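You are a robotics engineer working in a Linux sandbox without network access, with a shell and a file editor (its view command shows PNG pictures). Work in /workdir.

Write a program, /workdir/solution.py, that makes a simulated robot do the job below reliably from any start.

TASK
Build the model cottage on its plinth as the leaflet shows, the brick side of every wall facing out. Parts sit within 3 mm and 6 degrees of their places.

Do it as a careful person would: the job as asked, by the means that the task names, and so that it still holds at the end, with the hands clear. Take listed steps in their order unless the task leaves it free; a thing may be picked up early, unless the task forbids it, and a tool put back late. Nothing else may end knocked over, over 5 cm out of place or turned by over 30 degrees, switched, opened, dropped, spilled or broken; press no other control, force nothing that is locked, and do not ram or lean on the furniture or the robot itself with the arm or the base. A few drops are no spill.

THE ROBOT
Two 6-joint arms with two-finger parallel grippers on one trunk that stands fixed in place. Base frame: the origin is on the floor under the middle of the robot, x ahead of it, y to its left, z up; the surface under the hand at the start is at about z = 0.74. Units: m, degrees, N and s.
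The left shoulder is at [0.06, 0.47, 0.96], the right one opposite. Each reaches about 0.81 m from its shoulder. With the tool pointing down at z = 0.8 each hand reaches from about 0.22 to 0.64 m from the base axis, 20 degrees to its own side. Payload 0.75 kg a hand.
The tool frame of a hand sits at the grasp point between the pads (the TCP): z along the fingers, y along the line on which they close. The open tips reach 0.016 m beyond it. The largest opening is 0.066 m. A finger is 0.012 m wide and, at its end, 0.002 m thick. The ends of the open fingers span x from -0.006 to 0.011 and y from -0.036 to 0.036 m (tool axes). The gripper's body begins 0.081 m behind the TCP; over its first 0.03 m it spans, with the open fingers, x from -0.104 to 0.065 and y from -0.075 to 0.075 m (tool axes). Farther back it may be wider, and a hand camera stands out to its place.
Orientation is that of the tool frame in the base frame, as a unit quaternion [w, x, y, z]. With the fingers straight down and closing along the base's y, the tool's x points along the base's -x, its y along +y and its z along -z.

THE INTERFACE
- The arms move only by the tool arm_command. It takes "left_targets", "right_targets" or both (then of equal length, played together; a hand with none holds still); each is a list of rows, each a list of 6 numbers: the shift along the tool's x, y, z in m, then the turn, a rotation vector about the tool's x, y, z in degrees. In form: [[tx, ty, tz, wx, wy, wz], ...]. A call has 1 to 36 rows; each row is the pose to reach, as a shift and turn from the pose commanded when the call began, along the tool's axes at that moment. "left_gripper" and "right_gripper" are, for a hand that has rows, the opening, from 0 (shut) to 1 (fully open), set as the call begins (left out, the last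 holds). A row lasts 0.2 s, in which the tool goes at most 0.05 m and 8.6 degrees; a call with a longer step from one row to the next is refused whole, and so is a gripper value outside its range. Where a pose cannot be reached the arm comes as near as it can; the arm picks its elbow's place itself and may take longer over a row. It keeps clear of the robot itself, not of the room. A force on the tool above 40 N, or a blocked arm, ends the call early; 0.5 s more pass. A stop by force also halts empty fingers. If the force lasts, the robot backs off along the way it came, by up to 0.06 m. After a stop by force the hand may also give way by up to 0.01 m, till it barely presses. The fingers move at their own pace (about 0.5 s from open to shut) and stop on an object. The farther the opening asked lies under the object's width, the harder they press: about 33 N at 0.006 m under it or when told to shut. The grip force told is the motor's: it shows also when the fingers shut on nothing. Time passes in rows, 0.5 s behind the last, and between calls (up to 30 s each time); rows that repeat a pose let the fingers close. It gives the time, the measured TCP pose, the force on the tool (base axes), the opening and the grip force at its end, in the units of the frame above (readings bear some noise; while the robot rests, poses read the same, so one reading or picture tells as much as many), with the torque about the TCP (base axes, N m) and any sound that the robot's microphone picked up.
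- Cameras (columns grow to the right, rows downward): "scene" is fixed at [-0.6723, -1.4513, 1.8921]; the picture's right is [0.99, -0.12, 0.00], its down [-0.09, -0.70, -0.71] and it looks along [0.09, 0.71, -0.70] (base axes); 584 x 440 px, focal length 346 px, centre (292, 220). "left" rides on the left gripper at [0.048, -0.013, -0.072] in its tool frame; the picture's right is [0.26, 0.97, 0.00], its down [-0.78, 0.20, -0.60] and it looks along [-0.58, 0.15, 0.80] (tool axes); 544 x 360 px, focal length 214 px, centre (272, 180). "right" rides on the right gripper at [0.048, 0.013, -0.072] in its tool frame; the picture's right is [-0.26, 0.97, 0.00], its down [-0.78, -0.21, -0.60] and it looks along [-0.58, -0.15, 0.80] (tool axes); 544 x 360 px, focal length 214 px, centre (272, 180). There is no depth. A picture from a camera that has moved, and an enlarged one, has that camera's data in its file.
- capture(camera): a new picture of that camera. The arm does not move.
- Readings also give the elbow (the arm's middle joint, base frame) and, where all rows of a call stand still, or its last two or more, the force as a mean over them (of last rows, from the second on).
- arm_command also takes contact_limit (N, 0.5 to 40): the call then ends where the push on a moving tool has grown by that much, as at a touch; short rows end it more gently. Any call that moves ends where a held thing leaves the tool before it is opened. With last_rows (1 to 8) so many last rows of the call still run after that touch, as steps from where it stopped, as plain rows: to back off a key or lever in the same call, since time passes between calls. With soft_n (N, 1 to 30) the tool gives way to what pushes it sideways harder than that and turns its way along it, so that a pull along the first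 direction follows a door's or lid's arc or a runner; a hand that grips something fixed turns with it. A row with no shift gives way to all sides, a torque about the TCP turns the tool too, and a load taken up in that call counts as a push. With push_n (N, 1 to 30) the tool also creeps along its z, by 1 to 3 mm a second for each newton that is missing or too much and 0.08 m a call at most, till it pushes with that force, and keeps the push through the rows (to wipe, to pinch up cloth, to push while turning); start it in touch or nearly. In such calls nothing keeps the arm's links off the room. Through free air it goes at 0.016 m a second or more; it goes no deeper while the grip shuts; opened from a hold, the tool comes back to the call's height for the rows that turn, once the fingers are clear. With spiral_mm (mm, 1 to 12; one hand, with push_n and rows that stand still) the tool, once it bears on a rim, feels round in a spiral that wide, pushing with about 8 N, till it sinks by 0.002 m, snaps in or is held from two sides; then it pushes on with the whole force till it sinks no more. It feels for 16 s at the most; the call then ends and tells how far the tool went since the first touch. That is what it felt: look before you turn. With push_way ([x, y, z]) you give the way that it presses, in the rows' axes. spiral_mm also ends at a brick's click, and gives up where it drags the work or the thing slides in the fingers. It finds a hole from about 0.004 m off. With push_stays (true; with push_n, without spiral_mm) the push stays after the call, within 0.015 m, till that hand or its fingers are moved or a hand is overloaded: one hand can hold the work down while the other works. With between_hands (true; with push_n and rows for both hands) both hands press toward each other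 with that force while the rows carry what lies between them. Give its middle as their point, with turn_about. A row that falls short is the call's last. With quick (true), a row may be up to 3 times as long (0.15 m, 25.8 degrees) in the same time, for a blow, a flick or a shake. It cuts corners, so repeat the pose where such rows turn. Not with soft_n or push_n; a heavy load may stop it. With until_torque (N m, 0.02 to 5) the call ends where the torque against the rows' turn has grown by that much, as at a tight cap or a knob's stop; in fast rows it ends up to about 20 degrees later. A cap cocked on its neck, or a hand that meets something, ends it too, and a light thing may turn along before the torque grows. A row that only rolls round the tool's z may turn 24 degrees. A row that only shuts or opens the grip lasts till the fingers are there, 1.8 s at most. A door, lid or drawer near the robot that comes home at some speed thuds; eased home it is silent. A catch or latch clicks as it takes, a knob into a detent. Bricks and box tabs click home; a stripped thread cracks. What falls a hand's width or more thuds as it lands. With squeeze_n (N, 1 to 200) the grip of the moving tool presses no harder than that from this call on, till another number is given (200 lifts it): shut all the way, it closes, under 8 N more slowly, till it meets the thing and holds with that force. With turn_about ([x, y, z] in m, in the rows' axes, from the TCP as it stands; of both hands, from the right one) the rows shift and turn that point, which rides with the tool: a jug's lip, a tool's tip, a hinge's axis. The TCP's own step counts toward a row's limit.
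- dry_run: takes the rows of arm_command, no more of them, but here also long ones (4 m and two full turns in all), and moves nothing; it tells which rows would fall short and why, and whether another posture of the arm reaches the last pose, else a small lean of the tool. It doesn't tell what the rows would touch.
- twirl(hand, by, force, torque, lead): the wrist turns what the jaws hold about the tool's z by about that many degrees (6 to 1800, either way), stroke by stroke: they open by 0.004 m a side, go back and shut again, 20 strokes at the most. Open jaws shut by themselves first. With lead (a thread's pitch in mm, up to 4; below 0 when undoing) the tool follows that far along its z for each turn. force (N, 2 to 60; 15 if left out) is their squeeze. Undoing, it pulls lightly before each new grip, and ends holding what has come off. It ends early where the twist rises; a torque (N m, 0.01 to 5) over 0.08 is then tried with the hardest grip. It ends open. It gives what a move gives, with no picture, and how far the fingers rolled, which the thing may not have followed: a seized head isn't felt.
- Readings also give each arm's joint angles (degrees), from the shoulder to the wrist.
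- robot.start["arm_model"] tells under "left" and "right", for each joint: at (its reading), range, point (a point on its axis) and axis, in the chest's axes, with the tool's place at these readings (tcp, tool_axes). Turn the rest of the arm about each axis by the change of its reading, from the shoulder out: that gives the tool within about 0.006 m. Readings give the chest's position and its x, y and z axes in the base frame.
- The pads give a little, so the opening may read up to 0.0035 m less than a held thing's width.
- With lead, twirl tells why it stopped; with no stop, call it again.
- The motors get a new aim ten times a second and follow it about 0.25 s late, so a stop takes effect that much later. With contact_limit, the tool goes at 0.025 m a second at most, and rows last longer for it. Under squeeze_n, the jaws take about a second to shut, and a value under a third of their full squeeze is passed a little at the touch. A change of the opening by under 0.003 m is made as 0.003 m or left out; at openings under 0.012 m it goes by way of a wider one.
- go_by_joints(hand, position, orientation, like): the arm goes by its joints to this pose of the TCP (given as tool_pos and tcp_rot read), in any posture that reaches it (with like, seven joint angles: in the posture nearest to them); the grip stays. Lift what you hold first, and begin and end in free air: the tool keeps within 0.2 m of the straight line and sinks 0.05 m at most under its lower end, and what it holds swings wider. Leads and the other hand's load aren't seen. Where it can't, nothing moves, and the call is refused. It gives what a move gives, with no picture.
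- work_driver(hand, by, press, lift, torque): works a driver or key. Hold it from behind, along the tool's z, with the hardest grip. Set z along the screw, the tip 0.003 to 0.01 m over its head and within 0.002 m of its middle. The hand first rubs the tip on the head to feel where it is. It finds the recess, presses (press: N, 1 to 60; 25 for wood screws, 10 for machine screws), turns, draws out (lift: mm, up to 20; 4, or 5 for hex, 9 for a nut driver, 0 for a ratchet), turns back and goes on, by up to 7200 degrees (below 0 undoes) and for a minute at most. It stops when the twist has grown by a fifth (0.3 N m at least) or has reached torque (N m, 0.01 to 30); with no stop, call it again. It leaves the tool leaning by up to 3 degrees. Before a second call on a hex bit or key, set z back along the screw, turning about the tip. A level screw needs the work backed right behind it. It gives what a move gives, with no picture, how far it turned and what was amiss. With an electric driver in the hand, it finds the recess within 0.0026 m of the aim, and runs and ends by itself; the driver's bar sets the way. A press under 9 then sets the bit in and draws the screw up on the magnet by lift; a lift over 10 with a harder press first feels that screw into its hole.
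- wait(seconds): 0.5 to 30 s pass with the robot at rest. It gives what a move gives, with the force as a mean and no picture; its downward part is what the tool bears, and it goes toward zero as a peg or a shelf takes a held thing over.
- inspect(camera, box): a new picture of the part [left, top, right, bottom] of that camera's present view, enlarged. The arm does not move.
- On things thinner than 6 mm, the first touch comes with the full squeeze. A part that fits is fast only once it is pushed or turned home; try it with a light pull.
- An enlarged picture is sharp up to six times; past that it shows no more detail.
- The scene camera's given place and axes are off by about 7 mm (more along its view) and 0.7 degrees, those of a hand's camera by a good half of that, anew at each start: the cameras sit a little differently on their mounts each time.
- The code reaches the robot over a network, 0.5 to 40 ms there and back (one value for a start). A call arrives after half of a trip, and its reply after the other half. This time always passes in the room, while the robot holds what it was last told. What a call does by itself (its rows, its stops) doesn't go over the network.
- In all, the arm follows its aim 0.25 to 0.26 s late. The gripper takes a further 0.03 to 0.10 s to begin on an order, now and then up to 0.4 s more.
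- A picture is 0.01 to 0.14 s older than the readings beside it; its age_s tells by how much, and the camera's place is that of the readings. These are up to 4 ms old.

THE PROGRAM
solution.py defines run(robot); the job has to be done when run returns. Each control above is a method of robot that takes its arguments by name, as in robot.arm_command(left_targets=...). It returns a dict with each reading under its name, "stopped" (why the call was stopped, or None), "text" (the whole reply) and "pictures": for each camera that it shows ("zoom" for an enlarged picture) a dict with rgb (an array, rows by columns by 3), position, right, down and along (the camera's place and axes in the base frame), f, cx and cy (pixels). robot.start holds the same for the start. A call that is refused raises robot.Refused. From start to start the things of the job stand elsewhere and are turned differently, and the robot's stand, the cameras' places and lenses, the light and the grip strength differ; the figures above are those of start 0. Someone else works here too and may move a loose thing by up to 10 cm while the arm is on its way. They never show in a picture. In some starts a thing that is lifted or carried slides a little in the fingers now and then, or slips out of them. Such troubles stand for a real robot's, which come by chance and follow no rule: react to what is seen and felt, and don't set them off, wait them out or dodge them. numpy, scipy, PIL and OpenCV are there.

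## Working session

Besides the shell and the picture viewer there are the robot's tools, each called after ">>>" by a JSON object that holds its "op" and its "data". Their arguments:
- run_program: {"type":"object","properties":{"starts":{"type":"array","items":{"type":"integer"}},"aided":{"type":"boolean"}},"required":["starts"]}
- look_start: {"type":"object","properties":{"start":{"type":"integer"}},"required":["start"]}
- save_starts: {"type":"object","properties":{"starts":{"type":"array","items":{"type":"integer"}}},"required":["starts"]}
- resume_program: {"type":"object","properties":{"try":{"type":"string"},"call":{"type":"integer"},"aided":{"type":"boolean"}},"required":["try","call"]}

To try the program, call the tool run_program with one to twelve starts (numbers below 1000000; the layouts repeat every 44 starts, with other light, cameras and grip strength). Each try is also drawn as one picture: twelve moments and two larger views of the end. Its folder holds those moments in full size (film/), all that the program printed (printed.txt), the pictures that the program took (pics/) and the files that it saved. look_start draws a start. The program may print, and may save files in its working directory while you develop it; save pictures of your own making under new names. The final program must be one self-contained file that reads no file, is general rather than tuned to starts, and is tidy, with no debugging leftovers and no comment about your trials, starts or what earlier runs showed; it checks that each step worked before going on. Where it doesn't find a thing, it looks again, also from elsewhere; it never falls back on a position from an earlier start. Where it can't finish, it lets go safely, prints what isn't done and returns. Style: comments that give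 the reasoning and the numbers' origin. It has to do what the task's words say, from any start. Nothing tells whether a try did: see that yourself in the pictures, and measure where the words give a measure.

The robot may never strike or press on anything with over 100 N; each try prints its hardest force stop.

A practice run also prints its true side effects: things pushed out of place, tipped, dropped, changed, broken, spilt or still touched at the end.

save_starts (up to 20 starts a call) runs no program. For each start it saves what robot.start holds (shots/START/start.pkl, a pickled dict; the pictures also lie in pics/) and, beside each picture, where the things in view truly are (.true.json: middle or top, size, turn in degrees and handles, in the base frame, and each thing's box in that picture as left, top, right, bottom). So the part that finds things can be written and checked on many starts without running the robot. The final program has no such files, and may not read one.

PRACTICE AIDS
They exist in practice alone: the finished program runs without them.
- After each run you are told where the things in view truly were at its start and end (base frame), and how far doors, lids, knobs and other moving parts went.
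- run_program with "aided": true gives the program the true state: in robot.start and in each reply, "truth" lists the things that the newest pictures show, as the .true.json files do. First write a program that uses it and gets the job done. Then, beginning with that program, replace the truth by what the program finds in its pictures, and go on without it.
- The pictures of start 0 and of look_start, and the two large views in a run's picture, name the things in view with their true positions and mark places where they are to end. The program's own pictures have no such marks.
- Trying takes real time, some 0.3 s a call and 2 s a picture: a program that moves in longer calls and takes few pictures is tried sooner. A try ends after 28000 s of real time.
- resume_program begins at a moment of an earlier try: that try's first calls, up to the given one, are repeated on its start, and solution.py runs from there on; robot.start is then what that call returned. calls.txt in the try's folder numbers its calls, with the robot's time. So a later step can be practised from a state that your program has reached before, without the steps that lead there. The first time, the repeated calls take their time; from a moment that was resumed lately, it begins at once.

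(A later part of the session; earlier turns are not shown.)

```bash
cd /workdir/src; cat d_fit.py e_kinematics.py f_arm.py g_plinth.py
```

```text
from b_shape import *  # DEV

# ----------------------------------------------------------------------------
# Fitting poses to the edges in pictures
# ----------------------------------------------------------------------------


class View:
    """A picture, the frame (a key of the fit's poses) that its camera rides on, and the shape
    of the hand in that frame."""

    def __init__(self, picture, frame, mount, hand=None):
        self.frame, self.mount, self.hand = frame, mount, hand
        self.rgb = np.asarray(picture["rgb"])
        self.f = picture["f"]
        self.centre = np.array([picture["cx"], picture["cy"]]) - 0.5    # pixel middles count
        self.size = np.array(self.rgb.shape[1::-1])
        # Logarithms make contrasts independent of the light; the floor keeps grain in the dark down.
        floor = 4 + 0.08 * float(self.rgb.mean())
        self.log = np.log(cv2.GaussianBlur(self.rgb.astype(np.float32), (0, 0), 0.7) + floor)

    def camera(self, poses):
        return poses[self.frame] @ self.mount

    def project(self, camera, points):
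        local = (points - camera[:3, 3]) @ camera[:3, :3]
        depth = np.maximum(local[..., 2], 1e-3)
        return local[..., :2] * (self.f / depth)[..., None] + self.centre, depth

    def inside(self, pixels, border=3):
        return ((pixels > border) & (pixels < self.size - 1 - border)).all(-1)

    def gradient(self, camera, points, normals):
        """How a point's picture moves along its normal when the point moves (px per m)."""
        local = (points - camera[:3, 3]) @ camera[:3, :3]
        slope = -(normals * local[:, :2]).sum(1) / local[:, 2]
        return (np.c_[normals, slope] * (self.f / local[:, 2])[:, None]) @ camera[:3, :3].T


def unhidden(eyes, points, bodies, grow, owner=None):
    """Which points none of the bodies [(name, shape, pose)] hides. They count as grown by so
    much, as their places are unsure; not so the one that the points lie on."""
    free = np.ones(len(points), bool)
    for name, shape, T in bodies if len(points) else ():
        back = inv(T)
        local_eyes, local = apply(back, eyes), apply(back, points)
        if shape.bounds.hides(local_eyes, local, max(grow, 0)).any() or shape.bounds.near(local_eyes):
            for solid in shape.solids:
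                free &= ~solid.hides(local_eyes, local, -0.4 * MM if name == owner else grow)
    return free


def edge_points(shape, eye, sharpness):
    """The edge points that face an eye (shape's axes): place, way, marked side, tone. Fine edges
    count where a millimetre on their face covers enough of the picture (`sharpness`: focal length)."""
    E = shape.edges
    distance = np.linalg.norm(eye - E[:, 0], axis=1)
    sight = (eye - E[:, 0]) / distance[:, None]
    facing = np.maximum((sight * E[:, 4]).sum(1), (sight * E[:, 5]).sum(1))
    flat = (E[:, 4] == E[:, 5]).all(1)
    across = np.abs((cross(sight, E[:, 1]) * E[:, 2]).sum(1))
    keep = facing > np.where(flat, 0.15, 0.0)      # a pattern seen at under 9 degrees is a blur
    keep &= ~shape.fine | (sharpness * across * MM / distance > 0.5)
    found = [E[keep, :4]]
    for z, radius, slope in shape.rounds:      # the outline of bodies turned about z
        c = (radius + slope * (eye[2] - z)) / max(np.hypot(eye[0], eye[1]), 1e-6)
        for sign in (-1, 1):
            angle = np.arctan2(eye[1], eye[0]) + sign * np.arccos(np.clip(c, -1, 1))
            out = np.c_[np.cos(angle), np.sin(angle), 0 * angle]
            found.append(np.stack([out * radius[:, None] + z[:, None] * EZ, unit(out * slope + EZ), -out,
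                                   0 * out], 1)[np.abs(c) < 0.95])
    return np.concatenate(found)


class Trace:
    """The edge points of one thing in one view, and the contrast across each of them."""

    def __init__(self, view, name, bodies, poses, most, fine):
        self.view, self.name = view, name
        camera, T = view.camera(poses), poses[name]
        E = edge_points(bodies[name], apply(inv(T), camera[:3, 3]), view.f * fine)
        E = E[view.inside(view.project(camera, apply(T, E[:, 0]))[0])]
        if len(E) > 2 * most:
            E = E[RANDOM.permutation(len(E))[:2 * most]]
        about = [(n, shape, poses[n]) for n, shape in {**bodies, view.frame: view.hand}.items() if shape]
        E = E[unhidden(camera[:3, 3], apply(T, E[:, 0]), about, 1.2 * MM, name)]
        if len(E) > most:
            E = E[RANDOM.permutation(len(E))[:most]]
        self.E = E

    def lay(self, poses):
        """Pixels of the points, and the unit normals there toward the marked side."""
        view, T = self.view, poses[self.name]
        camera = view.camera(poses)
        pixels, ahead, aside = (view.project(camera, apply(T, self.E[:, 0] + d))[0]
                                for d in (0, self.E[:, 1] * 1e-4, self.E[:, 2] * 1e-4))
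        normals = unit(ahead - pixels)[:, ::-1] * [1, -1]
        return pixels, normals * np.where((normals * (aside - pixels)).sum(1) < 0, -1, 1)[:, None]

    def measure(self, poses, reach):
        """Reads the contrast along every normal, `reach` pixels each way, and finds its peaks."""
        self.pixels, self.normals = self.lay(poses)
        steps = np.arange(-reach - 2, reach + 3)
        line = self.pixels[:, None] + steps[:, None] * self.normals[:, None]
        along = (self.normals[:, ::-1] * [1, -1])[:, None]
        profile = sum(cv2.remap(self.view.log, (line + k * along).astype(np.float32), None, cv2.INTER_LINEAR,
                                borderMode=cv2.BORDER_REPLICATE) for k in (-1.5, 0, 1.5)) / 3
        change = profile[:, 2:] - profile[:, :-2]
        tone = self.E[:, 3]
        known = tone.any(1)[:, None]
        contrast = np.where(known, np.einsum("nsc,nc->ns", change, tone), 0.7 * np.linalg.norm(change, axis=2))
        before, here, after = contrast[:, :-2], contrast[:, 1:-1], contrast[:, 2:]
        peak = (here >= before) & (here > after) & (here > 0.025)
        self.offsets = steps[2:-2] + np.where(peak, 0.5 * (before - after), 0) / np.where(
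            peak, before + after - 2 * here, -1)
        # Strength saturates, so that a faint edge in the shade counts nearly like one in the sun;
        # a ripple beside a much stronger edge counts less.
        strongest = cv2.dilate(np.abs(here).astype(np.float32), np.ones((1, 7), np.uint8))
        self.strength = np.where(peak, here / (np.abs(here) + 0.06 + 0.25 * strongest) / 0.8, 0)

    def best_edges(self, moved, width):
        """For points that have moved so far along their normals (one row of them each): the way
        to the best edge within about `width` pixels, and its weight."""
        gaps = self.offsets[:, None] - moved[:, :, None]
        votes = self.strength[:, None] / (1 + (gaps / width) ** 2) ** 2
        best = votes.argmax(2)[:, :, None]
        return [np.take_along_axis(w, best, 2)[:, :, 0] for w in (gaps, votes)]

    def pull(self, poses, width):
        """The points, their pixels per metre, the ways to their edges and the weights of these."""
        view = self.view
        camera = view.camera(poses)
        points = apply(poses[self.name], self.E[:, 0])
        moved = ((view.project(camera, points)[0] - self.pixels) * self.normals).sum(1)
        gap, weight = self.best_edges(moved[:, None], width)
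        return points, view.gradient(camera, points, self.normals), gap[:, 0], weight[:, 0]


def skew(v):
    return np.array([[0, -v[2], v[1]], [v[2], 0, -v[0]], [-v[1], v[0], 0]])


def variance(gradient, width):
    """Neighbouring points err alike, so each counts as good to a pixel and 0.25 mm only."""
    return max(1.0, width / 2) ** 2 + (gradient ** 2).sum(1) * (0.25 * MM) ** 2


class Fit:
    """Gauss-Newton fit of the poses of hands and things to pictures and to what is known beforehand.

    priors: name -> (parent or None, pose in the parent, six deviations along the pose's own axes).
    A frame without a prior stays where it is. bodies: name -> shape."""

    def __init__(self, views, poses, priors, bodies, traced, most=350):
        self.views, self.poses, self.priors, self.bodies = views, dict(poses), priors, bodies
        self.traced, self.most = traced, most
        self.slot = {name: slice(6 * i, 6 * i + 6) for i, name in enumerate(priors)}
        self.traces, self.cov = [], None

    def trace(self, fine):
        traces = (Trace(v, n, self.bodies, self.poses, self.most, fine) for v in self.views for n in self.traced)
        self.traces = [t for t in traces if len(t.E) >= 4]

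    def prior_terms(self):
        n = 6 * len(self.slot)
        H, g, cost = np.zeros((n, n)), np.zeros(n), 0.0
        for name, (parent, mean, sigma) in self.priors.items():
            T = self.poses[name]
            expected = mean if parent is None else self.poses[parent] @ mean
            J = np.zeros((6, n))
            J[:, self.slot[name]] = np.eye(6)
            if parent in self.slot:
                J[:, self.slot[parent]] = -np.eye(6)
                J[3:, self.slot[parent]][:, :3] = skew(T[:3, 3] - self.poses[parent][:3, 3])
            W = np.kron(np.eye(2), expected[:3, :3].T) / sigma[:, None]
            J, r = W @ J, W @ change_to(T, expected)
            H, g, cost = H + J.T @ J, g + J.T @ r, cost + r @ r
        return H, g, cost

    def jacobian(self, trace, points, gradient):
        J = np.zeros((len(points), 6 * len(self.slot)))
        for frame, sign in ((trace.name, 1), (trace.view.frame, -1)):
            if frame in self.slot:
                J[:, self.slot[frame]] += sign * np.c_[cross(points - self.poses[frame][:3, 3], gradient), gradient]
        return J

    def move(self, change):
        for name, slot in self.slot.items():
            self.poses[name] = nudged(self.poses[name], change[slot])
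        return self

    def settle(self, widths=(2.5, 1.5), fine=True):
        self.trace(fine)
        for width in widths:
            for trace in self.traces:
                trace.measure(self.poses, int(2 * width + 3))
            for _ in range(3):
                H, g, _ = self.prior_terms()
                for trace in self.traces:
                    points, gradient, gap, weight = trace.pull(self.poses, width)
                    J, weight = self.jacobian(trace, points, gradient), weight / variance(gradient, width)
                    H, g = H + J.T @ (J * weight[:, None]), g + J.T @ (weight * gap)
                self.cov = np.linalg.inv(H)
                self.move(self.cov @ g)
        return self

    def hunt(self, starts=150, finalists=4):
        """Settles from many starts at once, since parallel edges make false hollows. The starts run
        on the contrasts read once along the present normals; the best few are then fitted in full."""
        self.trace(fine=False)
        if not self.traces:
            return self.settle()
        H, g, _ = self.prior_terms()
        changes = RANDOM.normal(size=(starts, len(g))) @ np.linalg.cholesky(np.linalg.inv(H)).T
        changes *= np.linspace(0, 1.6, starts)[:, None]
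        terms = []
        for trace in self.traces:
            points = apply(self.poses[trace.name], trace.E[:, 0])
            gradient = trace.view.gradient(trace.view.camera(self.poses), points, trace.lay(self.poses)[1])
            J = self.jacobian(trace, points, gradient)
            reach = int(min(45, np.percentile(np.abs(J @ changes.T), 97) + 5))
            trace.measure(self.poses, reach)
            terms.append((trace, J, gradient, np.arange(-reach - 5, reach + 6)))
        for width, rounds in ((4, 3), (2, 3)):
            tables = [trace.best_edges(steps + np.zeros((len(J), 1)), width) for trace, J, _, steps in terms]
            for _ in range(rounds):
                Hs, gs = H + np.zeros((starts, 1, 1)), g - changes @ H
                score = changes @ g - 0.5 * ((changes @ H) * changes).sum(1)
                for (trace, J, gradient, steps), (gaps, votes) in zip(terms, tables):
                    moved = changes @ J.T
                    at = np.arange(len(J)), np.clip(np.rint(moved).astype(int) - steps[0], 0, len(steps) - 1)
                    weight = votes[at] / variance(gradient, width)
                    Hs = Hs + (weight @ (J[:, :, None] * J[:, None]).reshape(len(J), -1)).reshape(Hs.shape)
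                    gs, score = gs + (weight * (gaps[at] + steps[at[1]] - moved)) @ J, score + votes[at].sum(1)
                changes = changes + np.linalg.solve(Hs, gs[:, :, None])[:, :, 0]
        shifts, chosen = changes @ np.concatenate([J for _, J, _, _ in terms]).T, []
        for i in np.argsort(-score):
            if len(chosen) < finalists and all(np.abs(shifts[i] - shifts[k]).mean() > 2 for k in chosen):
                chosen.append(i)
        fits = [Fit(self.views, self.poses, self.priors, self.bodies, self.traced, self.most).move(changes[i])
                .settle((3,), fine=False).settle() for i in chosen]
        return max(fits, key=Fit.merit)

    def merit(self):
        """The mean support of all things, less what the fit costs against the priors."""
        votes = [self.support(name) for name in self.traced]
        return (sum(s * n for s, n in votes) - 0.5 * self.prior_terms()[2]) / (sum(n for _, n in votes) + 10)

    def support(self, name, frame=None):
        """The share of a thing's edge points that lie on an edge, and how many are in sight."""
        traces = [t for t in self.traces if t.name == name and frame in (None, t.view.frame)]
        if not traces:
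            return 0.0, 0
        weights = np.concatenate([t.pull(self.poses, 1.8)[3] for t in traces])
        return float(weights.mean()), len(weights)

    def deviation(self, name):
        return np.sqrt(np.diag(self.cov)[self.slot[name]])
from a_geometry import *  # DEV

# ----------------------------------------------------------------------------
# The arms. Lengths are those of robot.start["arm_model"]. The left arm counts its
# three roll joints the other way round; here both count like the right one.
# ----------------------------------------------------------------------------
SIDES = ("left", "right")
SHOULDER = {"left": np.array([0.06, 0.47, 0.96]), "right": np.array([0.06, -0.47, 0.96])}
JOINT_SIGN = {"left": np.array([-1, 1, 1, -1, 1, -1]), "right": np.ones(6)}
ELBOW_OFFSET, UPPER_ARM, FOREARM, HAND = 0.05955, 0.3, 0.3, 0.19975


def about(axis, angle):
    """Rotations about y (axis 1) or z (axis 2) for an array of angles."""
    i, j = (2, 0) if axis == 1 else (0, 1)
    R = np.zeros(np.shape(angle) + (3, 3))
    R[..., axis, axis] = 1
    R[..., i, i] = R[..., j, j] = np.cos(angle)
    R[..., j, i] = np.sin(angle)
    R[..., i, j] = -R[..., j, i]
    return R


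def chain(side, q):
    """For joint angles (..., 6): the tool's pose, the joints' axes and points on them."""
    R0 = about(2, q[..., 0])
    R1 = R0 @ about(1, q[..., 1])
    R2 = R0 @ about(1, q[..., 1] + q[..., 2])
    R3 = R2 @ about(2, q[..., 3])
    R4 = R3 @ about(1, q[..., 4])
    elbow = SHOULDER[side] + R1 @ [ELBOW_OFFSET, 0, UPPER_ARM]
    wrist = elbow + FOREARM * R2[..., 2]
    tool = pose(wrist + HAND * R4[..., 2], R4 @ about(2, q[..., 5]))
    shoulder = SHOULDER[side] + 0 * elbow
    axes = np.stack([R0[..., 2], R0[..., 1], R0[..., 1], R2[..., 2], R3[..., 1], R4[..., 2]], -2)
    return tool, axes, np.stack([shoulder, shoulder, elbow, wrist, wrist, wrist], -2)


def forward(side, q):
    return chain(side, np.asarray(q))[0]


def joint_jacobian(side, q):
    tool, axes, points = chain(side, q)
    return np.c_[axes, cross(axes, tool[:3, 3] - points)].T


def inverse(side, T):
    """Joint angles (elbow up, wrist bent forward) for tool poses; NaN where out of reach."""
    wrist = T[..., :3, 3] - HAND * T[..., :3, 2] - SHOULDER[side]
    out, up = np.hypot(wrist[..., 0], wrist[..., 1]), wrist[..., 2]
    span, link = np.hypot(out, up), np.hypot(ELBOW_OFFSET, UPPER_ARM)
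    kink = np.arctan2(ELBOW_OFFSET, UPPER_ARM)
    with np.errstate(invalid="ignore"):
        bend = np.arccos((span ** 2 - link ** 2 - FOREARM ** 2) / (2 * link * FOREARM))
    lift = np.arctan2(out, up) - np.arctan2(FOREARM * np.sin(bend), link + FOREARM * np.cos(bend))
    q0, q1, q2 = np.arctan2(wrist[..., 1], wrist[..., 0]), lift - kink, bend + kink
    M = np.swapaxes(about(2, q0) @ about(1, q1 + q2), -1, -2) @ T[..., :3, :3]
    return np.stack([q0, q1, q2, np.arctan2(M[..., 1, 2], M[..., 0, 2]),
                     np.arccos(np.clip(M[..., 2, 2], -1, 1)), np.arctan2(M[..., 2, 1], -M[..., 2, 0])], -1)


def read_joints(side, reply):
    """The motors' angles. They are told to 0.1 degree only; the places of the elbow and the
    tool, told to 0.1 mm, sharpen them."""
    q = np.delete(reply[side + "_joint angles"], 2) * DEG * JOINT_SIGN[side]
    tool, axes, points = chain(side, q)
    elbow = cross(axes, points[2] - points).T * (np.arange(6) < 2)
    A = np.r_[np.eye(6) / (0.03 * DEG), np.r_[joint_jacobian(side, q)[3:], elbow] / (0.1 * MM)]
    miss = np.r_[reply[side + "_tool_pos"] - tool[:3, 3], reply[side + "_elbow"] - points[2]]
    return q + np.linalg.lstsq(A, np.r_[np.zeros(6), miss / (0.1 * MM)], rcond=None)[0]
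from c_robot import *  # DEV
from d_fit import *  # DEV
from e_kinematics import *  # DEV

# A joint stops short of its aim by its friction; these half-widths were measured by moving
# each joint to and fro. The shoulder also sags in step with the wrist's distance.
FRICTION = np.array([0.12, 0.95, 0.46, 0.18, 0.22, 0.10]) * DEG
SHOULDER_SAG, ELBOW_SAG = 2.6 * DEG, 0.3 * DEG
FULL_OPENING = 0.066
PICTURE = np.array([544, 360])


def opening_of(width):
    return int(round(width / MM))


def camera_of(picture):
    U, _, V = np.linalg.svd(np.stack([picture["right"], picture["down"], picture["along"]], 1))
    return pose(picture["position"], U @ V)


class Arm:
    """One arm. `q` and `tool` are its true angles and pose: the readings plus the offsets found.
    `bias` is what the last look showed to be left of the error; it holds near that place only."""

    def __init__(self, robot, side):
        self.robot, self.side = robot, side
        self.offsets, self.bias = np.zeros(6), np.eye(4)
        self.take(robot.start)
        self.aim = self.reading - self.sag(self.reading)    # what the motors are told, as far as known
        self.short_moves = 0
        picture = robot.start["pictures"][side]
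        self.f = picture["f"]
        self.told_mount = self.mount = inv(forward(side, self.reading)) @ camera_of(picture)

    @property
    def q(self):
        return self.reading + self.offsets

    @property
    def tool(self):
        return self.bias @ forward(self.side, self.q)

    def take(self, reply):
        self.reading = read_joints(self.side, reply)
        self.width = reply[self.side + "_width"]
        self.force = np.array(reply[self.side + "_ft_force"])

    def sag(self, q):
        wrist = chain(self.side, q)[2][3] - SHOULDER[self.side]
        return np.array([0, SHOULDER_SAG * np.hypot(wrist[0], wrist[1]), ELBOW_SAG, 0, 0, 0])

    def aims(self, path, stride):
        """Aims that take the joints through `path`, each leading by its friction the way it turns."""
        here, aims = self.reading, [self.aim]
        lead = np.clip(self.aim + self.sag(here) - here, -FRICTION, FRICTION)
        for goal in np.asarray(path) - self.offsets:
            way = goal - here
            lead = np.where(np.abs(way) > 0.02 * DEG, FRICTION * np.sign(way), lead)
            distance, angle = apart(*(forward(self.side, here + way * np.arange(k, k + 8)[:, None] / 8)
                                      for k in (0, 1)))
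            rows = 8 * max(distance.max() / stride, angle.max() / min(7.5 * DEG, 200 * DEG * stride))
            for share in np.linspace(0, 1, int(rows) + 2):
                # The first of these only takes up the friction.
                aim = here + share * way - self.sag(here + share * way) + lead
                if np.abs(aim - aims[-1]).max() > 1e-5:
                    aims.append(aim)
            here = goal
        return aims[1:] or aims

    def send(self, aims, **options):
        """Plays aims in calls of 36 rows; returns why the arm was stopped, if it was."""
        for first in range(0, len(aims), 36):
            batch = aims[first:first + 36]
            local = inv(forward(self.side, self.aim)) @ forward(self.side, np.array(batch))
            rows = np.c_[local[:, :3, 3], rotvec(local[:, :3, :3]) / DEG]
            reply = self.robot.arm_command(**{self.side + "_targets": rows.tolist()}, **options)
            self.take(reply)
            self.aim = batch[-1]
            if reply["stopped"]:
                self.aim, self.short_moves = self.reading - self.sag(self.reading), 0
                return reply["stopped"]
        return None

    def follow(self, path, stride=0.03, touching=False, **options):
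        """Goes through the true joint angles of `path`, `stride` metres a row at most.
        In free air, what is left of the way tells how far the aim is misjudged. Every move adds
        a scatter of its own, so over short moves in one place the correction is averaged."""
        far = apart(self.tool, forward(self.side, path[-1]))[0] > 0.03
        stopped = self.send(self.aims(path, stride), **options)
        if not stopped and not touching:
            self.short_moves = 1 if far else self.short_moves + 1
            self.aim = self.aim + (self.q - path[-1]) * max(0.35, 1 / self.short_moves)
        return stopped

    def grip(self, opening, squeeze=200):
        return self.send([self.aim] * 2, squeeze_n=squeeze,
                         **{self.side + "_gripper": float(np.clip(opening / FULL_OPENING, 0, 1))})

    def picture(self, points=None):
        """A new picture; with `points`, enlarged so that it just holds them (six times at most)."""
        if points is None:
            picture = self.robot.capture(camera=self.side)["pictures"][self.side]
        else:
            local = apply(inv(self.tool @ self.mount), points)
            pixels = np.clip(local[:, :2] / np.maximum(local[:, 2:], 0.02) * self.f + PICTURE / 2, 0, PICTURE)
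            size = PICTURE * np.clip((np.ptp(pixels, axis=0) / PICTURE).max() * 1.1, 1 / 6, 1)
            corner = np.clip((pixels.min(0) + pixels.max(0) - size) / 2, 0, PICTURE - size)
            box = [int(round(v)) for v in np.r_[corner, corner + size]]
            picture = self.robot.inspect(camera=self.side, box=box)["pictures"]["zoom"]
        # The arm creeps at rest; the picture tells where it is now.
        now = change_to(forward(self.side, self.reading), camera_of(picture) @ inv(self.told_mount))
        J = joint_jacobian(self.side, self.reading) / spread(0.01, 0.1)[:, None]
        self.reading = self.reading + np.linalg.solve(J.T @ J + np.eye(6) / (0.1 * DEG) ** 2,
                                                      J.T @ (now / spread(0.01, 0.1)))
        return View(picture, self.side, self.mount, hand_shape(self.side, opening_of(self.width)))


def calibrate(arms, sightings, plinth):
    """Finds the joints' offsets, the cameras' mounts and the plinth's place that explain all
    sightings: (side, readings, plinth in the camera's axes, covariance). Returns the plinth's
    pose and each sighting's misfit in standard deviations."""
    scale = np.r_[np.tile(np.r_[np.full(6, 3 * DEG), spread(0.5, 4)], 2), 0.1, 0.1, 1]
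    sides = np.array([SIDES.index(s[0]) for s in sightings])
    readings, seen = (np.array([s[k] for s in sightings]) for k in (1, 2))
    # Offsets and mounts explain the hand's pose to about 0.2 degree and 0.6 mm.
    whiten = np.array([np.linalg.inv(np.linalg.cholesky(s[3] + np.diag(spread(0.2, 0.6) ** 2))) for s in sightings])

    def unpack(x):
        x = x * scale
        found = [(x[12 * i:12 * i + 6], nudged(arms[side].told_mount, x[12 * i + 6:12 * i + 12]))
                 for i, side in enumerate(SIDES)]
        return found, upright(plinth[0, 3] + x[24], plinth[1, 3] + x[25], plinth[2, 3], yaw_of(plinth) + x[26])

    def misfit(x):
        found, place = unpack(x)
        cameras = np.zeros_like(seen)
        for i, (offsets, mount) in enumerate(found):
            cameras[sides == i] = forward(SIDES[i], readings[sides == i] + offsets) @ mount
        return np.r_[(whiten @ change_to(place, cameras @ seen)[:, :, None]).ravel(), x]

    rough = least_squares(misfit, np.zeros(27), max_nfev=6)
    result = least_squares(misfit, rough.x, loss="soft_l1", f_scale=2.0, max_nfev=15)
    found, place = unpack(result.x)
    for side, (offsets, mount) in zip(SIDES, found):
        arms[side].offsets, arms[side].mount = offsets, mount
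    return place, np.sqrt((result.fun[:-27].reshape(-1, 6) ** 2).mean(1))
from f_arm import *  # DEV
from c_kit import *  # DEV



def plinth_guesses(view, camera, count=6):
    """Poses of the plinth, best first, from a top view of the table in 4 mm cells: a warm floor
    and path in cold cobbles, and dark holes. Correlation makes it independent of the light."""
    cell, n = 4, 200
    x, y = np.meshgrid(np.arange(-102, 103, cell), np.arange(-84, 85, cell))
    hole = within(x, y, HOLES)
    warmth = np.where(within(x, y, [FLOOR]), 1, 0.5 * within(x, y, [PATH])) * ~hole + 0.4 * hole
    template = np.dstack([warmth, -0.8 * hole]).astype(np.float32)
    picture = np.dstack([view.log[..., 0] - view.log[..., 2], 0.5 * view.log.mean(2)])
    u, v = np.meshgrid(np.arange(n) - n / 2, np.arange(n) - n / 2)
    found = []
    # An uncalibrated camera may be 6 degrees off, which makes the plinth look a tenth larger or smaller.
    for z, yaw in itertools.product((-0.03, 0, 0.03), np.arange(0, 360, 6) * DEG):
        T = upright(0.47, 0, PLINTH_TOP + z, yaw)
        pixels = view.project(camera, apply(T, np.dstack([u, v, 0 * u]) * cell * MM))[0].astype(np.float32)
        top = cv2.remap(picture, pixels, None, cv2.INTER_LINEAR, borderValue=picture.mean((0, 1)).tolist())
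        _, score, _, at = cv2.minMaxLoc(cv2.matchTemplate(top, template, cv2.TM_CCOEFF_NORMED))
        middle = (np.array(at) + (np.array(x.shape[::-1]) - 1) / 2 - n / 2) * cell * MM
        found.append((score, T @ upright(*middle, 0)))
    return [T for _, T in sorted(found, key=lambda f: -f[0])[:count]]


def sight_plinth(view, tool, guess, slack):
    """Fits the plinth to one picture, first without the cobbles, whose pattern repeats."""
    fit = Fit([view], {view.frame: tool, "plinth": guess}, {"plinth": (None, guess, slack)},
              {"plinth": SHAPES["plinth"]}, ["plinth"], 600)
    return fit.settle((10, 7, 5, 3, 2), fine=False).settle((2.5, 1.5, 1.5))
```

```bash
cd /workdir/src; cat h_room.py i_plan.py
```

```text
from f_arm import *  # DEV

# ----------------------------------------------------------------------------
# Moving about without touching anything
# ----------------------------------------------------------------------------
OTHER = dict(zip(SIDES, SIDES[::-1]))
DOWN = np.diag([-1.0, 1, -1])
# The joints' ranges less a margin. The elbow stays bent by 15 degrees, as a stretched arm
# is hard to steer, and the wrist by 18, as its two roll joints would line up.
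LOWEST = np.array([-110, -60, 26, -168, 18, -168]) * DEG
HIGHEST = np.array([110, 66, 150, 168, 121, 168]) * DEG
EFFORT = np.array([1.5, 1.5, 1.2, 0.6, 0.6, 0.35])      # how much a joint's turning counts in a way's length
HOME = {side: inverse(side, pose((0.24, y, 1.10), DOWN)) for side, y in zip(SIDES, (0.56, -0.56))}


class Trouble(Exception):
    """A step did not work; the message says what was seen or felt."""


def allowed(Q):
    """Within the ranges; the bulky side of the hand must not fold back against the forearm."""
    folded = Q[..., 4] + 22 * DEG * np.maximum(0, -np.cos(Q[..., 5])) > HIGHEST[4]
    return ((Q > LOWEST) & (Q < HIGHEST)).all(-1) & ~folded


def strain(Q):
    """A cost for postures near full stretch, a straight wrist or the ends of the ranges."""
    room = np.minimum(Q - LOWEST, HIGHEST - Q) / (np.array([10, 10, 22, 60, 20, 20]) * DEG)
    return (np.clip(1 - room, 0, 1) ** 2).sum(-1)


class Room:
    """The arms, and the things as far as they are known."""

    def __init__(self, robot):
        self.robot = robot
        self.arms = {side: Arm(robot, side) for side in SIDES}
        self.shapes = {"surroundings": SURROUNDINGS}
        self.places = {"surroundings": np.eye(4)}       # things at rest
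        self.bases = {}                                 # name -> the board or plinth that it rests on
        self.held = {}                                  # side -> (name, pose in the tool)

    def holder(self, name):
        return next((side for side in self.held if self.held[side][0] == name), None)

    def pose_of(self, name):
        side = self.holder(name)
        return self.arms[side].tool @ self.held[side][1] if side else self.places[name]

    def links(self, side, Q, width):
        """An arm's bodies at many postures: [(name, shape, poses)]."""
        tool, axes, points = chain(side, Q)
        y, z = axes[..., 2, :], axes[..., 3, :]
        return [(side, hand_shape(side, opening_of(width)), tool),
                (side + " forearm", FOREARM_SHAPE, pose(points[..., 2, :], np.stack([cross(y, z), y, z], -1)))]

    def bodies(self, sides=SIDES, without=()):
        """All that is there now, with the given arms and their loads: [(name, shape, pose)]."""
        found = [(name, self.shapes[name], T) for name, T in self.places.items()]
        for side in sides:
            arm = self.arms[side]
            found += [(name, shape, arm.bias @ T) for name, shape, T in self.links(side, arm.q, arm.width)]
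            if side in self.held:
                name, grasp = self.held[side]
                found.append((name, self.shapes[name], arm.tool @ grasp))
        return [body for body in found if body[0] not in without]

    def gaps(self, side, Q, others, width=None, load=None, cap=0.025):
        """How clear an arm, with a load (shape, pose in the tool), stays of other bodies."""
        moving = self.links(side, Q, self.arms[side].width if width is None else width)
        if load:
            moving.append((None, load[0], moving[0][2] @ load[1]))
        return clearance(solids_of(moving), solids_of(others), cap)

    def load(self, side):
        if side in self.held:
            return self.shapes[self.held[side][0]], self.held[side][1]
        return None

    def route(self, side, goal, margin=0.016):
        """Via points from here to a posture, or None: the shortest way through a net of likely
        postures, whose links are checked only when a way uses them."""
        start, others, load = self.arms[side].q, self.bodies([OTHER[side]]), self.load(side)
        ends = np.array([start, goal])
        tools, end_gaps = forward(side, ends), np.maximum(self.gaps(side, ends, others, load=load), 0)
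        nodes = [ends, [HOME[side]]]
        for d in (0.04, 0.09, 0.16):
            nodes += [inverse(side, shifted(tools, EZ * d)), inverse(side, tools @ pose(-EZ * d)),
                      ends - np.array([0, 2.2 * d, 0, 0, 0, 0]), ends + np.array([0, -4 * d, 2.5 * d, 0, 0, 0])]
        nodes = np.concatenate(nodes)
        likely = nodes[np.isfinite(nodes).all(1)]
        a, b = likely[RANDOM.integers(len(likely), size=(2, 70))]
        nodes = np.r_[likely, a + (b - a) * RANDOM.random((70, 6)) + RANDOM.normal(size=(70, 6)) * 6 * DEG]

        def clear(Q):
            # Close to the ends the way need not be clearer than they are.
            away = np.linalg.norm(forward(side, Q)[:, None, :3, 3] - tools[:, :3, 3], axis=2)
            need = np.minimum(margin, (end_gaps - 1.5 * MM + 0.15 * away).min(1))
            return (self.gaps(side, Q, others, load=load, cap=margin) >= need) | (need < 0)

        nodes = nodes[(np.arange(len(nodes)) < 2) | allowed(nodes) & clear(nodes)]
        costs = np.linalg.norm((nodes[:, None] - nodes) * EFFORT, axis=2) + 0.2
        checked = set()
        for _ in range(200):
            total, previous = dijkstra(costs, indices=0, return_predecessors=True)
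            if not np.isfinite(total[1]):
                break
            way = [1]
            while way[0]:
                way.insert(0, previous[way[0]])
            for i, k in set(zip(way, way[1:])) - checked:
                share = np.linspace(0, 1, int(costs[i, k] / 0.025))[:, None]     # about every centimetre
                if not clear(nodes[i] + share * (nodes[k] - nodes[i])).all():
                    costs[i, k] = costs[k, i] = 0
                    break
                checked.add((i, k))
            else:
                return nodes[way[1:]]
        return None

    def go(self, side, goal):
        """Brings an arm to a posture, sending the other one home if it is in the way."""
        way, other = self.route(side, goal), OTHER[side]
        if way is None and np.abs(self.arms[other].q - HOME[other]).max() > 0.1:
            aside = self.route(other, HOME[other])
            if aside is not None:
                self.follow(other, aside)
                way = self.route(side, goal)
        if way is None:
            way = self.route(side, goal, margin=0.007)
        if way is None:
            raise Trouble(f"no free way for the {side} arm")
        self.arms[side].bias = np.eye(4)
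        self.follow(side, way)

    def follow(self, side, path, stride=None, **options):
        stopped = self.arms[side].follow(path, stride or (0.025 if side in self.held else 0.04), **options)
        if stopped:
            raise Trouble(f"the {side} arm was stopped: {stopped}")

    def line(self, side, goal):
        """The postures along a straight way of the tool to a pose."""
        here, goal = inv(self.arms[side].bias) @ [self.arms[side].tool, goal]
        distance, angle = apart(here, goal)
        n = int(max(distance / 0.03, angle / (8 * DEG))) + 1
        path = inverse(side, nudged(here, change_to(here, goal) * np.arange(1, n + 1)[:, None] / n))
        if not ((path > LOWEST - 9 * DEG) & (path < HIGHEST + 4 * DEG)).all():
            raise Trouble(f"a straight move is out of the {side} arm's reach")
        return path

    def slide(self, side, goal, stride=0.012, **options):
        self.follow(side, self.line(side, goal), stride, **options)

    def reach(self, side, goal, within=0.7 * MM):
        """A straight move in free air; friction leaves a little of it undone, which is made up for."""
        for _ in range(3):
            distance, angle = apart(self.arms[side].tool, goal)
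            if distance + 0.07 * angle < within:
                break
            self.slide(side, goal)

    def viewpoints(self, side, points, distance, others, elevation=(25, 90), count=250, margin=0.02):
        """Free postures that aim the camera at points, their cameras, and which points each one sees."""
        arm, n = self.arms[side], 30 * count
        bearing, roll = RANDOM.uniform(-np.pi, np.pi, (2, n))
        R = about(2, bearing) @ about(1, np.pi / 2 + RANDOM.uniform(*elevation, n) * DEG) @ about(2, roll)
        # The fingers leave the picture free from the tool's z axis to 25 degrees beside it.
        turn = R @ about(1, 12 * DEG)
        eyes = (points.min(0) + points.max(0)) / 2 - RANDOM.uniform(*distance, (n, 1)) * R[:, :, 2]
        Q = inverse(side, pose(eyes - turn @ arm.mount[:3, 3], turn))
        Q = Q[allowed(Q) & (np.abs(Q[:, 3]) < 100 * DEG)][:2 * count]
        Q = Q[self.gaps(side, Q, others, load=self.load(side), cap=margin) >= margin][:count]
        return Q, forward(side, Q) @ arm.mount, self.visible(side, Q, points, others)

    def visible(self, side, Q, points, others):
        """For each posture, which of the points are in the picture and not hidden."""
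        arm, tools = self.arms[side], forward(side, Q)
        local = (points - tools[:, None, :3, 3]) @ tools[:, :3, :3]
        seen = (local - arm.mount[:3, 3]) @ arm.mount[:3, :3]
        free = (np.abs(seen[..., :2]) * arm.f < seen[..., 2:] * (PICTURE / 2 - 6)).all(2)
        own = [(side, hand_shape(side, opening_of(arm.width)), np.eye(4))]
        own += [("load", *self.load(side))] if side in self.held else []
        free[free] = unhidden(arm.mount[:3, 3], local[free], own, 2 * MM)
        view, point = np.nonzero(free)
        free[free] = unhidden((tools @ arm.mount)[view, :3, 3], points[point], others, -0.5 * MM)
        return free


def solids_of(bodies):
    return [(solid, T) for _, shape, T in bodies for solid in shape.solids]
from h_room import *  # DEV

# ----------------------------------------------------------------------------
# Choosing grasps. An arm reaches the far parts only with its hand tilted, and some not
# in any grasp that it could also build them in with; these change hands in the air.
# ----------------------------------------------------------------------------
PAD = np.array([2, 0, 10]) * MM     # where the pads hold a thing: 6 mm short of the tips (tool axes)
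BACK = pose((0, 0, -0.05))          # from a grasp to where the fingers are clear of the thing
ROOMY, TIGHT = 18 * MM, 9 * MM      # how much wider than a thing the fingers open
HOVER = 18 * MM                     # a part waits so high over its hole, and is lifted so far out of one


class Part:
    """A kind of part. width: between the pads; entry: how far it slides into its place; turns: how
    many ways round it fits; contacts: where the pads may hold it, with the cost of each place."""

    def __init__(self, kind, width, entry, turns, closings, contacts, step=15):
        self.shape, self.width, self.entry = SHAPES[kind], width * MM, entry * MM
        self.turns = pose(R=about(2, np.arange(turns) * 2 * np.pi / turns))
        self.closings, self.contacts, self.step = closings, contacts, step

    def grasps(self):
        """Poses of the tool in the part's axes, every `step` degrees round each contact, and their costs."""
        rows = np.array(list(itertools.product(range(len(self.contacts)), self.closings, np.arange(0, 360, self.step))))
        contact = np.array(self.contacts, float)[rows[:, 0].astype(int)]
        R = about(2, rows[:, 1] * DEG) @ about(1, rows[:, 2] * DEG)
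        G = pose(contact[:, :3] * MM - R @ PAD, R)
        body = solids_of([(None, self.shape, np.eye(4))])

        def gaps(opening, tools):
            return clearance(solids_of([(None, hand_shape(side, opening_of(opening)), tools) for side in SIDES]), body, 0.01)

        fits = (gaps(self.width + 4 * MM, G) > 0) & (gaps(self.width + ROOMY, G) > 4 * MM) & (gaps(0, G @ BACK) > 8 * MM)
        return G[fits], contact[fits, 3]


SQUARE, FLAT, ROUND = (0, 90, 180, 270), (0, 180), range(0, 360, 30)
WALL_CONTACTS = [(x, 0, 63, abs(x) / 100) for x in range(-48, 49, 6)] + [(x, 0, 14, 0.5) for x in (-46, 22, 46)]
PARTS = {
    "pier": Part("pier", 23.3, 15, 1, SQUARE, [(0, 0, z, cost) for z, cost in ((61, 0), (48, 0.1), (30, 0.3), (10, 0.5))], 9),
    "doorway wall": Part("doorway wall", 6.5, 72, 1, FLAT, WALL_CONTACTS, 7.5),
    "weathered wall": Part("weathered wall", 6.5, 72, 1, FLAT, WALL_CONTACTS, 7.5),
    "gable": Part("gable", 6.5, 72, 1, FLAT, [(0, 0, 104, 0), (-18, 0, 90, 0.1), (18, 0, 90, 0.1), (-34, 0, 78, 0.3),
                                              (34, 0, 78, 0.3), (-24, 0, 14, 0.5), (24, 0, 14, 0.5)]),
    "door": Part("door", 5.3, 10, 1, FLAT, [(0, 0, 47, 0), (0, 0, 2, 1)], 7.5),
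    "stack": Part("stack", 21.5, 16, 4, SQUARE, [(0, 0, z, cost) for z, cost in ((141, 0), (115, 0), (80, 0.2), (30, 0.5))]),
    "lamp post": Part("lamp post", 14.5, 15, 12, ROUND, [(0, 0, 66, 0), (0, 0, 6, 1)]),
    "pot": Part("pot", 17.5, 8, 12, ROUND, [(0, 0, 13, 0)]),
    "roof": Part("roof", 10, 43, 1, FLAT, [(x, 0, 67.5, abs(x) / 40) for x in (-8, -25, -45, -70, 70)])}


def kind_of(name):
    return next(kind for kind in SHAPES if kind in name)


def posture_costs(room, side, tools, others, width, load=None):
    """The cost of taking an arm through each row of tool poses; infinite where it cannot."""
    Q = inverse(side, tools)
    able = allowed(Q).all(1)
    Q, costs = Q[able], np.full(len(tools), np.inf)
    if len(Q):
        gaps = room.gaps(side, Q.reshape(-1, 6), others, width, load, cap=0.012).reshape(len(Q), -1).min(1)
        costs[able] = np.where(gaps > 1.5 * MM, 2 * strain(Q).max(1) + 3 * (1 - gaps / 0.012) ** 3, np.inf)
    return costs


def approach_costs(room, side, tools, others, width):
    """The costs of bringing the open fingers to tool poses, or away from them, and the openings."""
    way = tools[:, None] @ pose(BACK[:3, 3] * np.array([0, 0.3, 0.65, 1])[:, None])
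    costs = np.array([posture_costs(room, side, way, others, width + extra) + penalty
                      for extra, penalty in ((ROOMY, 0), (TIGHT, 0.6))])
    return costs.min(0), width + np.where(costs.argmin(0), TIGHT, ROOMY)


def rise_costs(room, side, tools, others, width, heights):
    """The costs of taking the closed hand straight up or down between two heights over tool poses."""
    way = np.stack([shifted(tools, EZ * z) for z in np.linspace(*heights, 4)], 1)
    return posture_costs(room, side, way, others, width)


def lift_height(name):
    """Enough to draw a part out of its rack, or a fallen one from behind a rail."""
    return min(PARTS[kind_of(name)].entry, 22 * MM) + HOVER


def pick_costs(room, name):
    """For each arm and grasp."""
    part, others = PARTS[kind_of(name)], room.bodies((), [name])
    tools = room.places[name] @ part.grasps[0]
    return np.array([part.grasps[1] + approach_costs(room, side, tools, others, part.width)[0] +
                     0.5 * rise_costs(room, side, tools, others, part.width, (0, lift_height(name))) for side in SIDES])


def place_costs(room, name, target, side, grasps):
    """For each grasp: the cost of building a part in, the best way round for the part, and how far
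    short of its seat it is let go. Between the gables a tilted hand may have no room to see a
    wall all the way down; well into its grooves, that slides home by itself."""
    part, others = PARTS[kind_of(name)], room.bodies((), [name])
    tools = ((target @ part.turns)[:, None] @ grasps).reshape(-1, 4, 4)
    shorts = np.array([0, 8, 16, 24, 32, 40, 48] if part.entry > 0.05 else [0]) * MM
    costs = []
    for short in shorts:
        # Pushing along the fingers keeps a part from turning in them.
        cost = 1.5 * (1 + tools[:, 2, 2]) + (short > 0) + short / 0.015
        cost += 0.5 * rise_costs(room, side, tools, others, part.width, (short, part.entry + HOVER))
        able = np.isfinite(cost)
        cost[able] += approach_costs(room, side, shifted(tools[able], EZ * short), others, part.width)[0]
        costs.append(cost)
        if cost.min() < 1.5 and len(grasps) > 1:
            break
    costs = np.reshape(costs, (-1, len(grasps)))
    short, turn = np.divmod(costs.argmin(0), len(part.turns))
    return costs.min(0), part.turns[turn], shorts[short]


@functools.lru_cache(maxsize=None)
def meeting_postures(side):
    """Easy postures that put a hand between the shoulders, well over the kit."""
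    n = 30000
    Q = inverse(side, pose(RANDOM.uniform((0.28, -0.08, 1.0), (0.44, 0.08, 1.16), (n, 3)),
                           Rotation.from_quat(RANDOM.normal(size=(n, 4))).as_matrix()))
    Q = Q[allowed(Q)]
    return Q[np.argsort(strain(Q))[:3000]]


def meeting(room, name, giver, grasp, take):
    """The giver's posture for handing a thing over, or None."""
    part, taker, others = PARTS[kind_of(name)], OTHER[giver], room.bodies((), [name])
    Q = meeting_postures(giver)
    tools = {giver: forward(giver, Q)}
    tools[taker] = tools[giver] @ inv(grasp) @ take
    costs = np.zeros(len(Q))
    for side in SIDES:
        for T in (tools[side], tools[side] @ BACK):
            P = inverse(side, T)
            costs += np.where(allowed(P), strain(P) + 0.1 * (P[:, 3] ** 2), np.inf)
    for i in np.argsort(costs)[:min(8, np.isfinite(costs).sum())]:
        postures = {side: inverse(side, np.array([tools[side][i], tools[side][i] @ BACK])) for side in SIDES}
        forearm = {side: room.links(side, postures[side][0], part.width)[1:] for side in SIDES}
        if all(room.gaps(side, postures[side], others + forearm[OTHER[side]], part.width + ROOMY,
                         (part.shape, inv(grasp)) if side == giver else None, cap=0.03).min() >= 0.03 for side in SIDES):
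            return Q[i]
    return None


HANDOVER_COST = 5


def handover_costs(giver, grasps, takes, width):
    """For each grasp of the giver and each of the taker; infinite where the open hands come within 7 mm."""
    mine, theirs = (hand_shape(side, opening_of(width + TIGHT + 3 * MM)) for side in (giver, OTHER[giver]))
    between = inv(grasps)[:, None] @ takes
    gaps, facing = np.zeros(between.shape[:2]), between[..., 2, 2]
    likely = np.argwhere((facing < 0.55) & (np.linalg.norm(between[..., :3, :3] @ PAD + between[..., :3, 3] - PAD, axis=2) > 0.02))
    for first in range(0, len(likely), 1500):
        pairs = tuple(likely[first:first + 1500].T)
        gaps[pairs] = clearance(solids_of([(None, theirs, between[pairs])]), solids_of([(None, mine, np.eye(4))]), 0.02)
    return np.where(gaps > 7 * MM, HANDOVER_COST + 0.5 * (facing + 0.4) ** 2 + 4 * (1 - gaps / 0.02) ** 2, np.inf)


def cheapest(costs, count):
    """The indices of the least of some costs, without the infinite ones."""
    order = np.argsort(costs, axis=None)[:min(count, np.isfinite(costs).sum())]
    return order if costs.ndim == 1 else np.transpose(np.unravel_index(order, costs.shape))


def handover_series(room, name, starts, ends, limit):
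    """The cheapest series [(side, grasp)] with one or two changes of hands that costs less than
    `limit`, or None. starts: side -> (grasps, costs); ends: side -> costs of the part's grasps."""
    part, found = PARTS[kind_of(name)], None
    grasps = part.grasps[0]
    for changes, (giver, (firsts, first_costs)) in itertools.product((1, 2), starts.items()):
        taker = OTHER[giver]
        last = taker if changes == 1 else giver
        a, c = cheapest(first_costs, 80), cheapest(ends[last], 80)
        if not len(a) or not len(c) or first_costs[a[0]] + changes * HANDOVER_COST + ends[last][c[0]] >= limit:
            continue
        b = c if changes == 1 else np.flatnonzero(np.isclose(np.sin(4 * np.arccos(np.clip(grasps[:, 2, 2], -1, 1))), 0))
        given = first_costs[a, None] + handover_costs(giver, firsts[a], grasps[b], part.width)
        if changes == 1:
            total = given + ends[taker][c]
            choices = [(total[i, k], [(giver, firsts[a[i]]), (taker, grasps[c[k]])]) for i, k in cheapest(total, 10)]
        else:
            total = given.min(0)[:, None] + handover_costs(taker, grasps[b], grasps[c], part.width) + ends[giver][c]
            choices = [(total[j, k], [(giver, firsts[a[given[:, j].argmin()]]), (taker, grasps[b[j]]), (giver, grasps[c[k]])])
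                       for j, k in cheapest(total, 10)]
        for cost, series in choices:
            if cost < limit and all(meeting(room, name, side, grasp, take) is not None
                                    for (side, grasp), (_, take) in zip(series, series[1:])):
                limit, found = cost, series
    return found


def plan(room, names, sites):
    """Which of some like parts goes to the first of their sites, and by what series of grasps."""
    grasps = PARTS[kind_of(names[0])].grasps[0]
    picks = [pick_costs(room, name) for name in names]
    ends = [np.array([place_costs(room, names[0], room.places["plinth"] @ site, side, grasps)[0] for side in SIDES])
            for site in sites]
    # Each site should get a part that needs no change of hands, and the first one a part that can be had now.
    guess = np.array([[min((pick + end).min(), pick.min() + end.min() + HANDOVER_COST + 2, 100 if k == 0 else 30)
                       for k, end in enumerate(ends)] for pick in picks])
    orders = sorted(itertools.permutations(range(len(names))), key=lambda order: guess[order, range(len(order))].sum())
    for i in dict.fromkeys(order[0] for order in orders):
        direct = picks[i] + ends[0]
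        series = handover_series(room, names[i], {side: (grasps, costs) for side, costs in zip(SIDES, picks[i])},
                                 dict(zip(SIDES, ends[0])), direct.min())
        series = series or [(SIDES[arm], grasps[k]) for arm, k in cheapest(direct, 1)]
        if series:
            return names[i], series
    raise Trouble("no arm can both take it and build it in")
```

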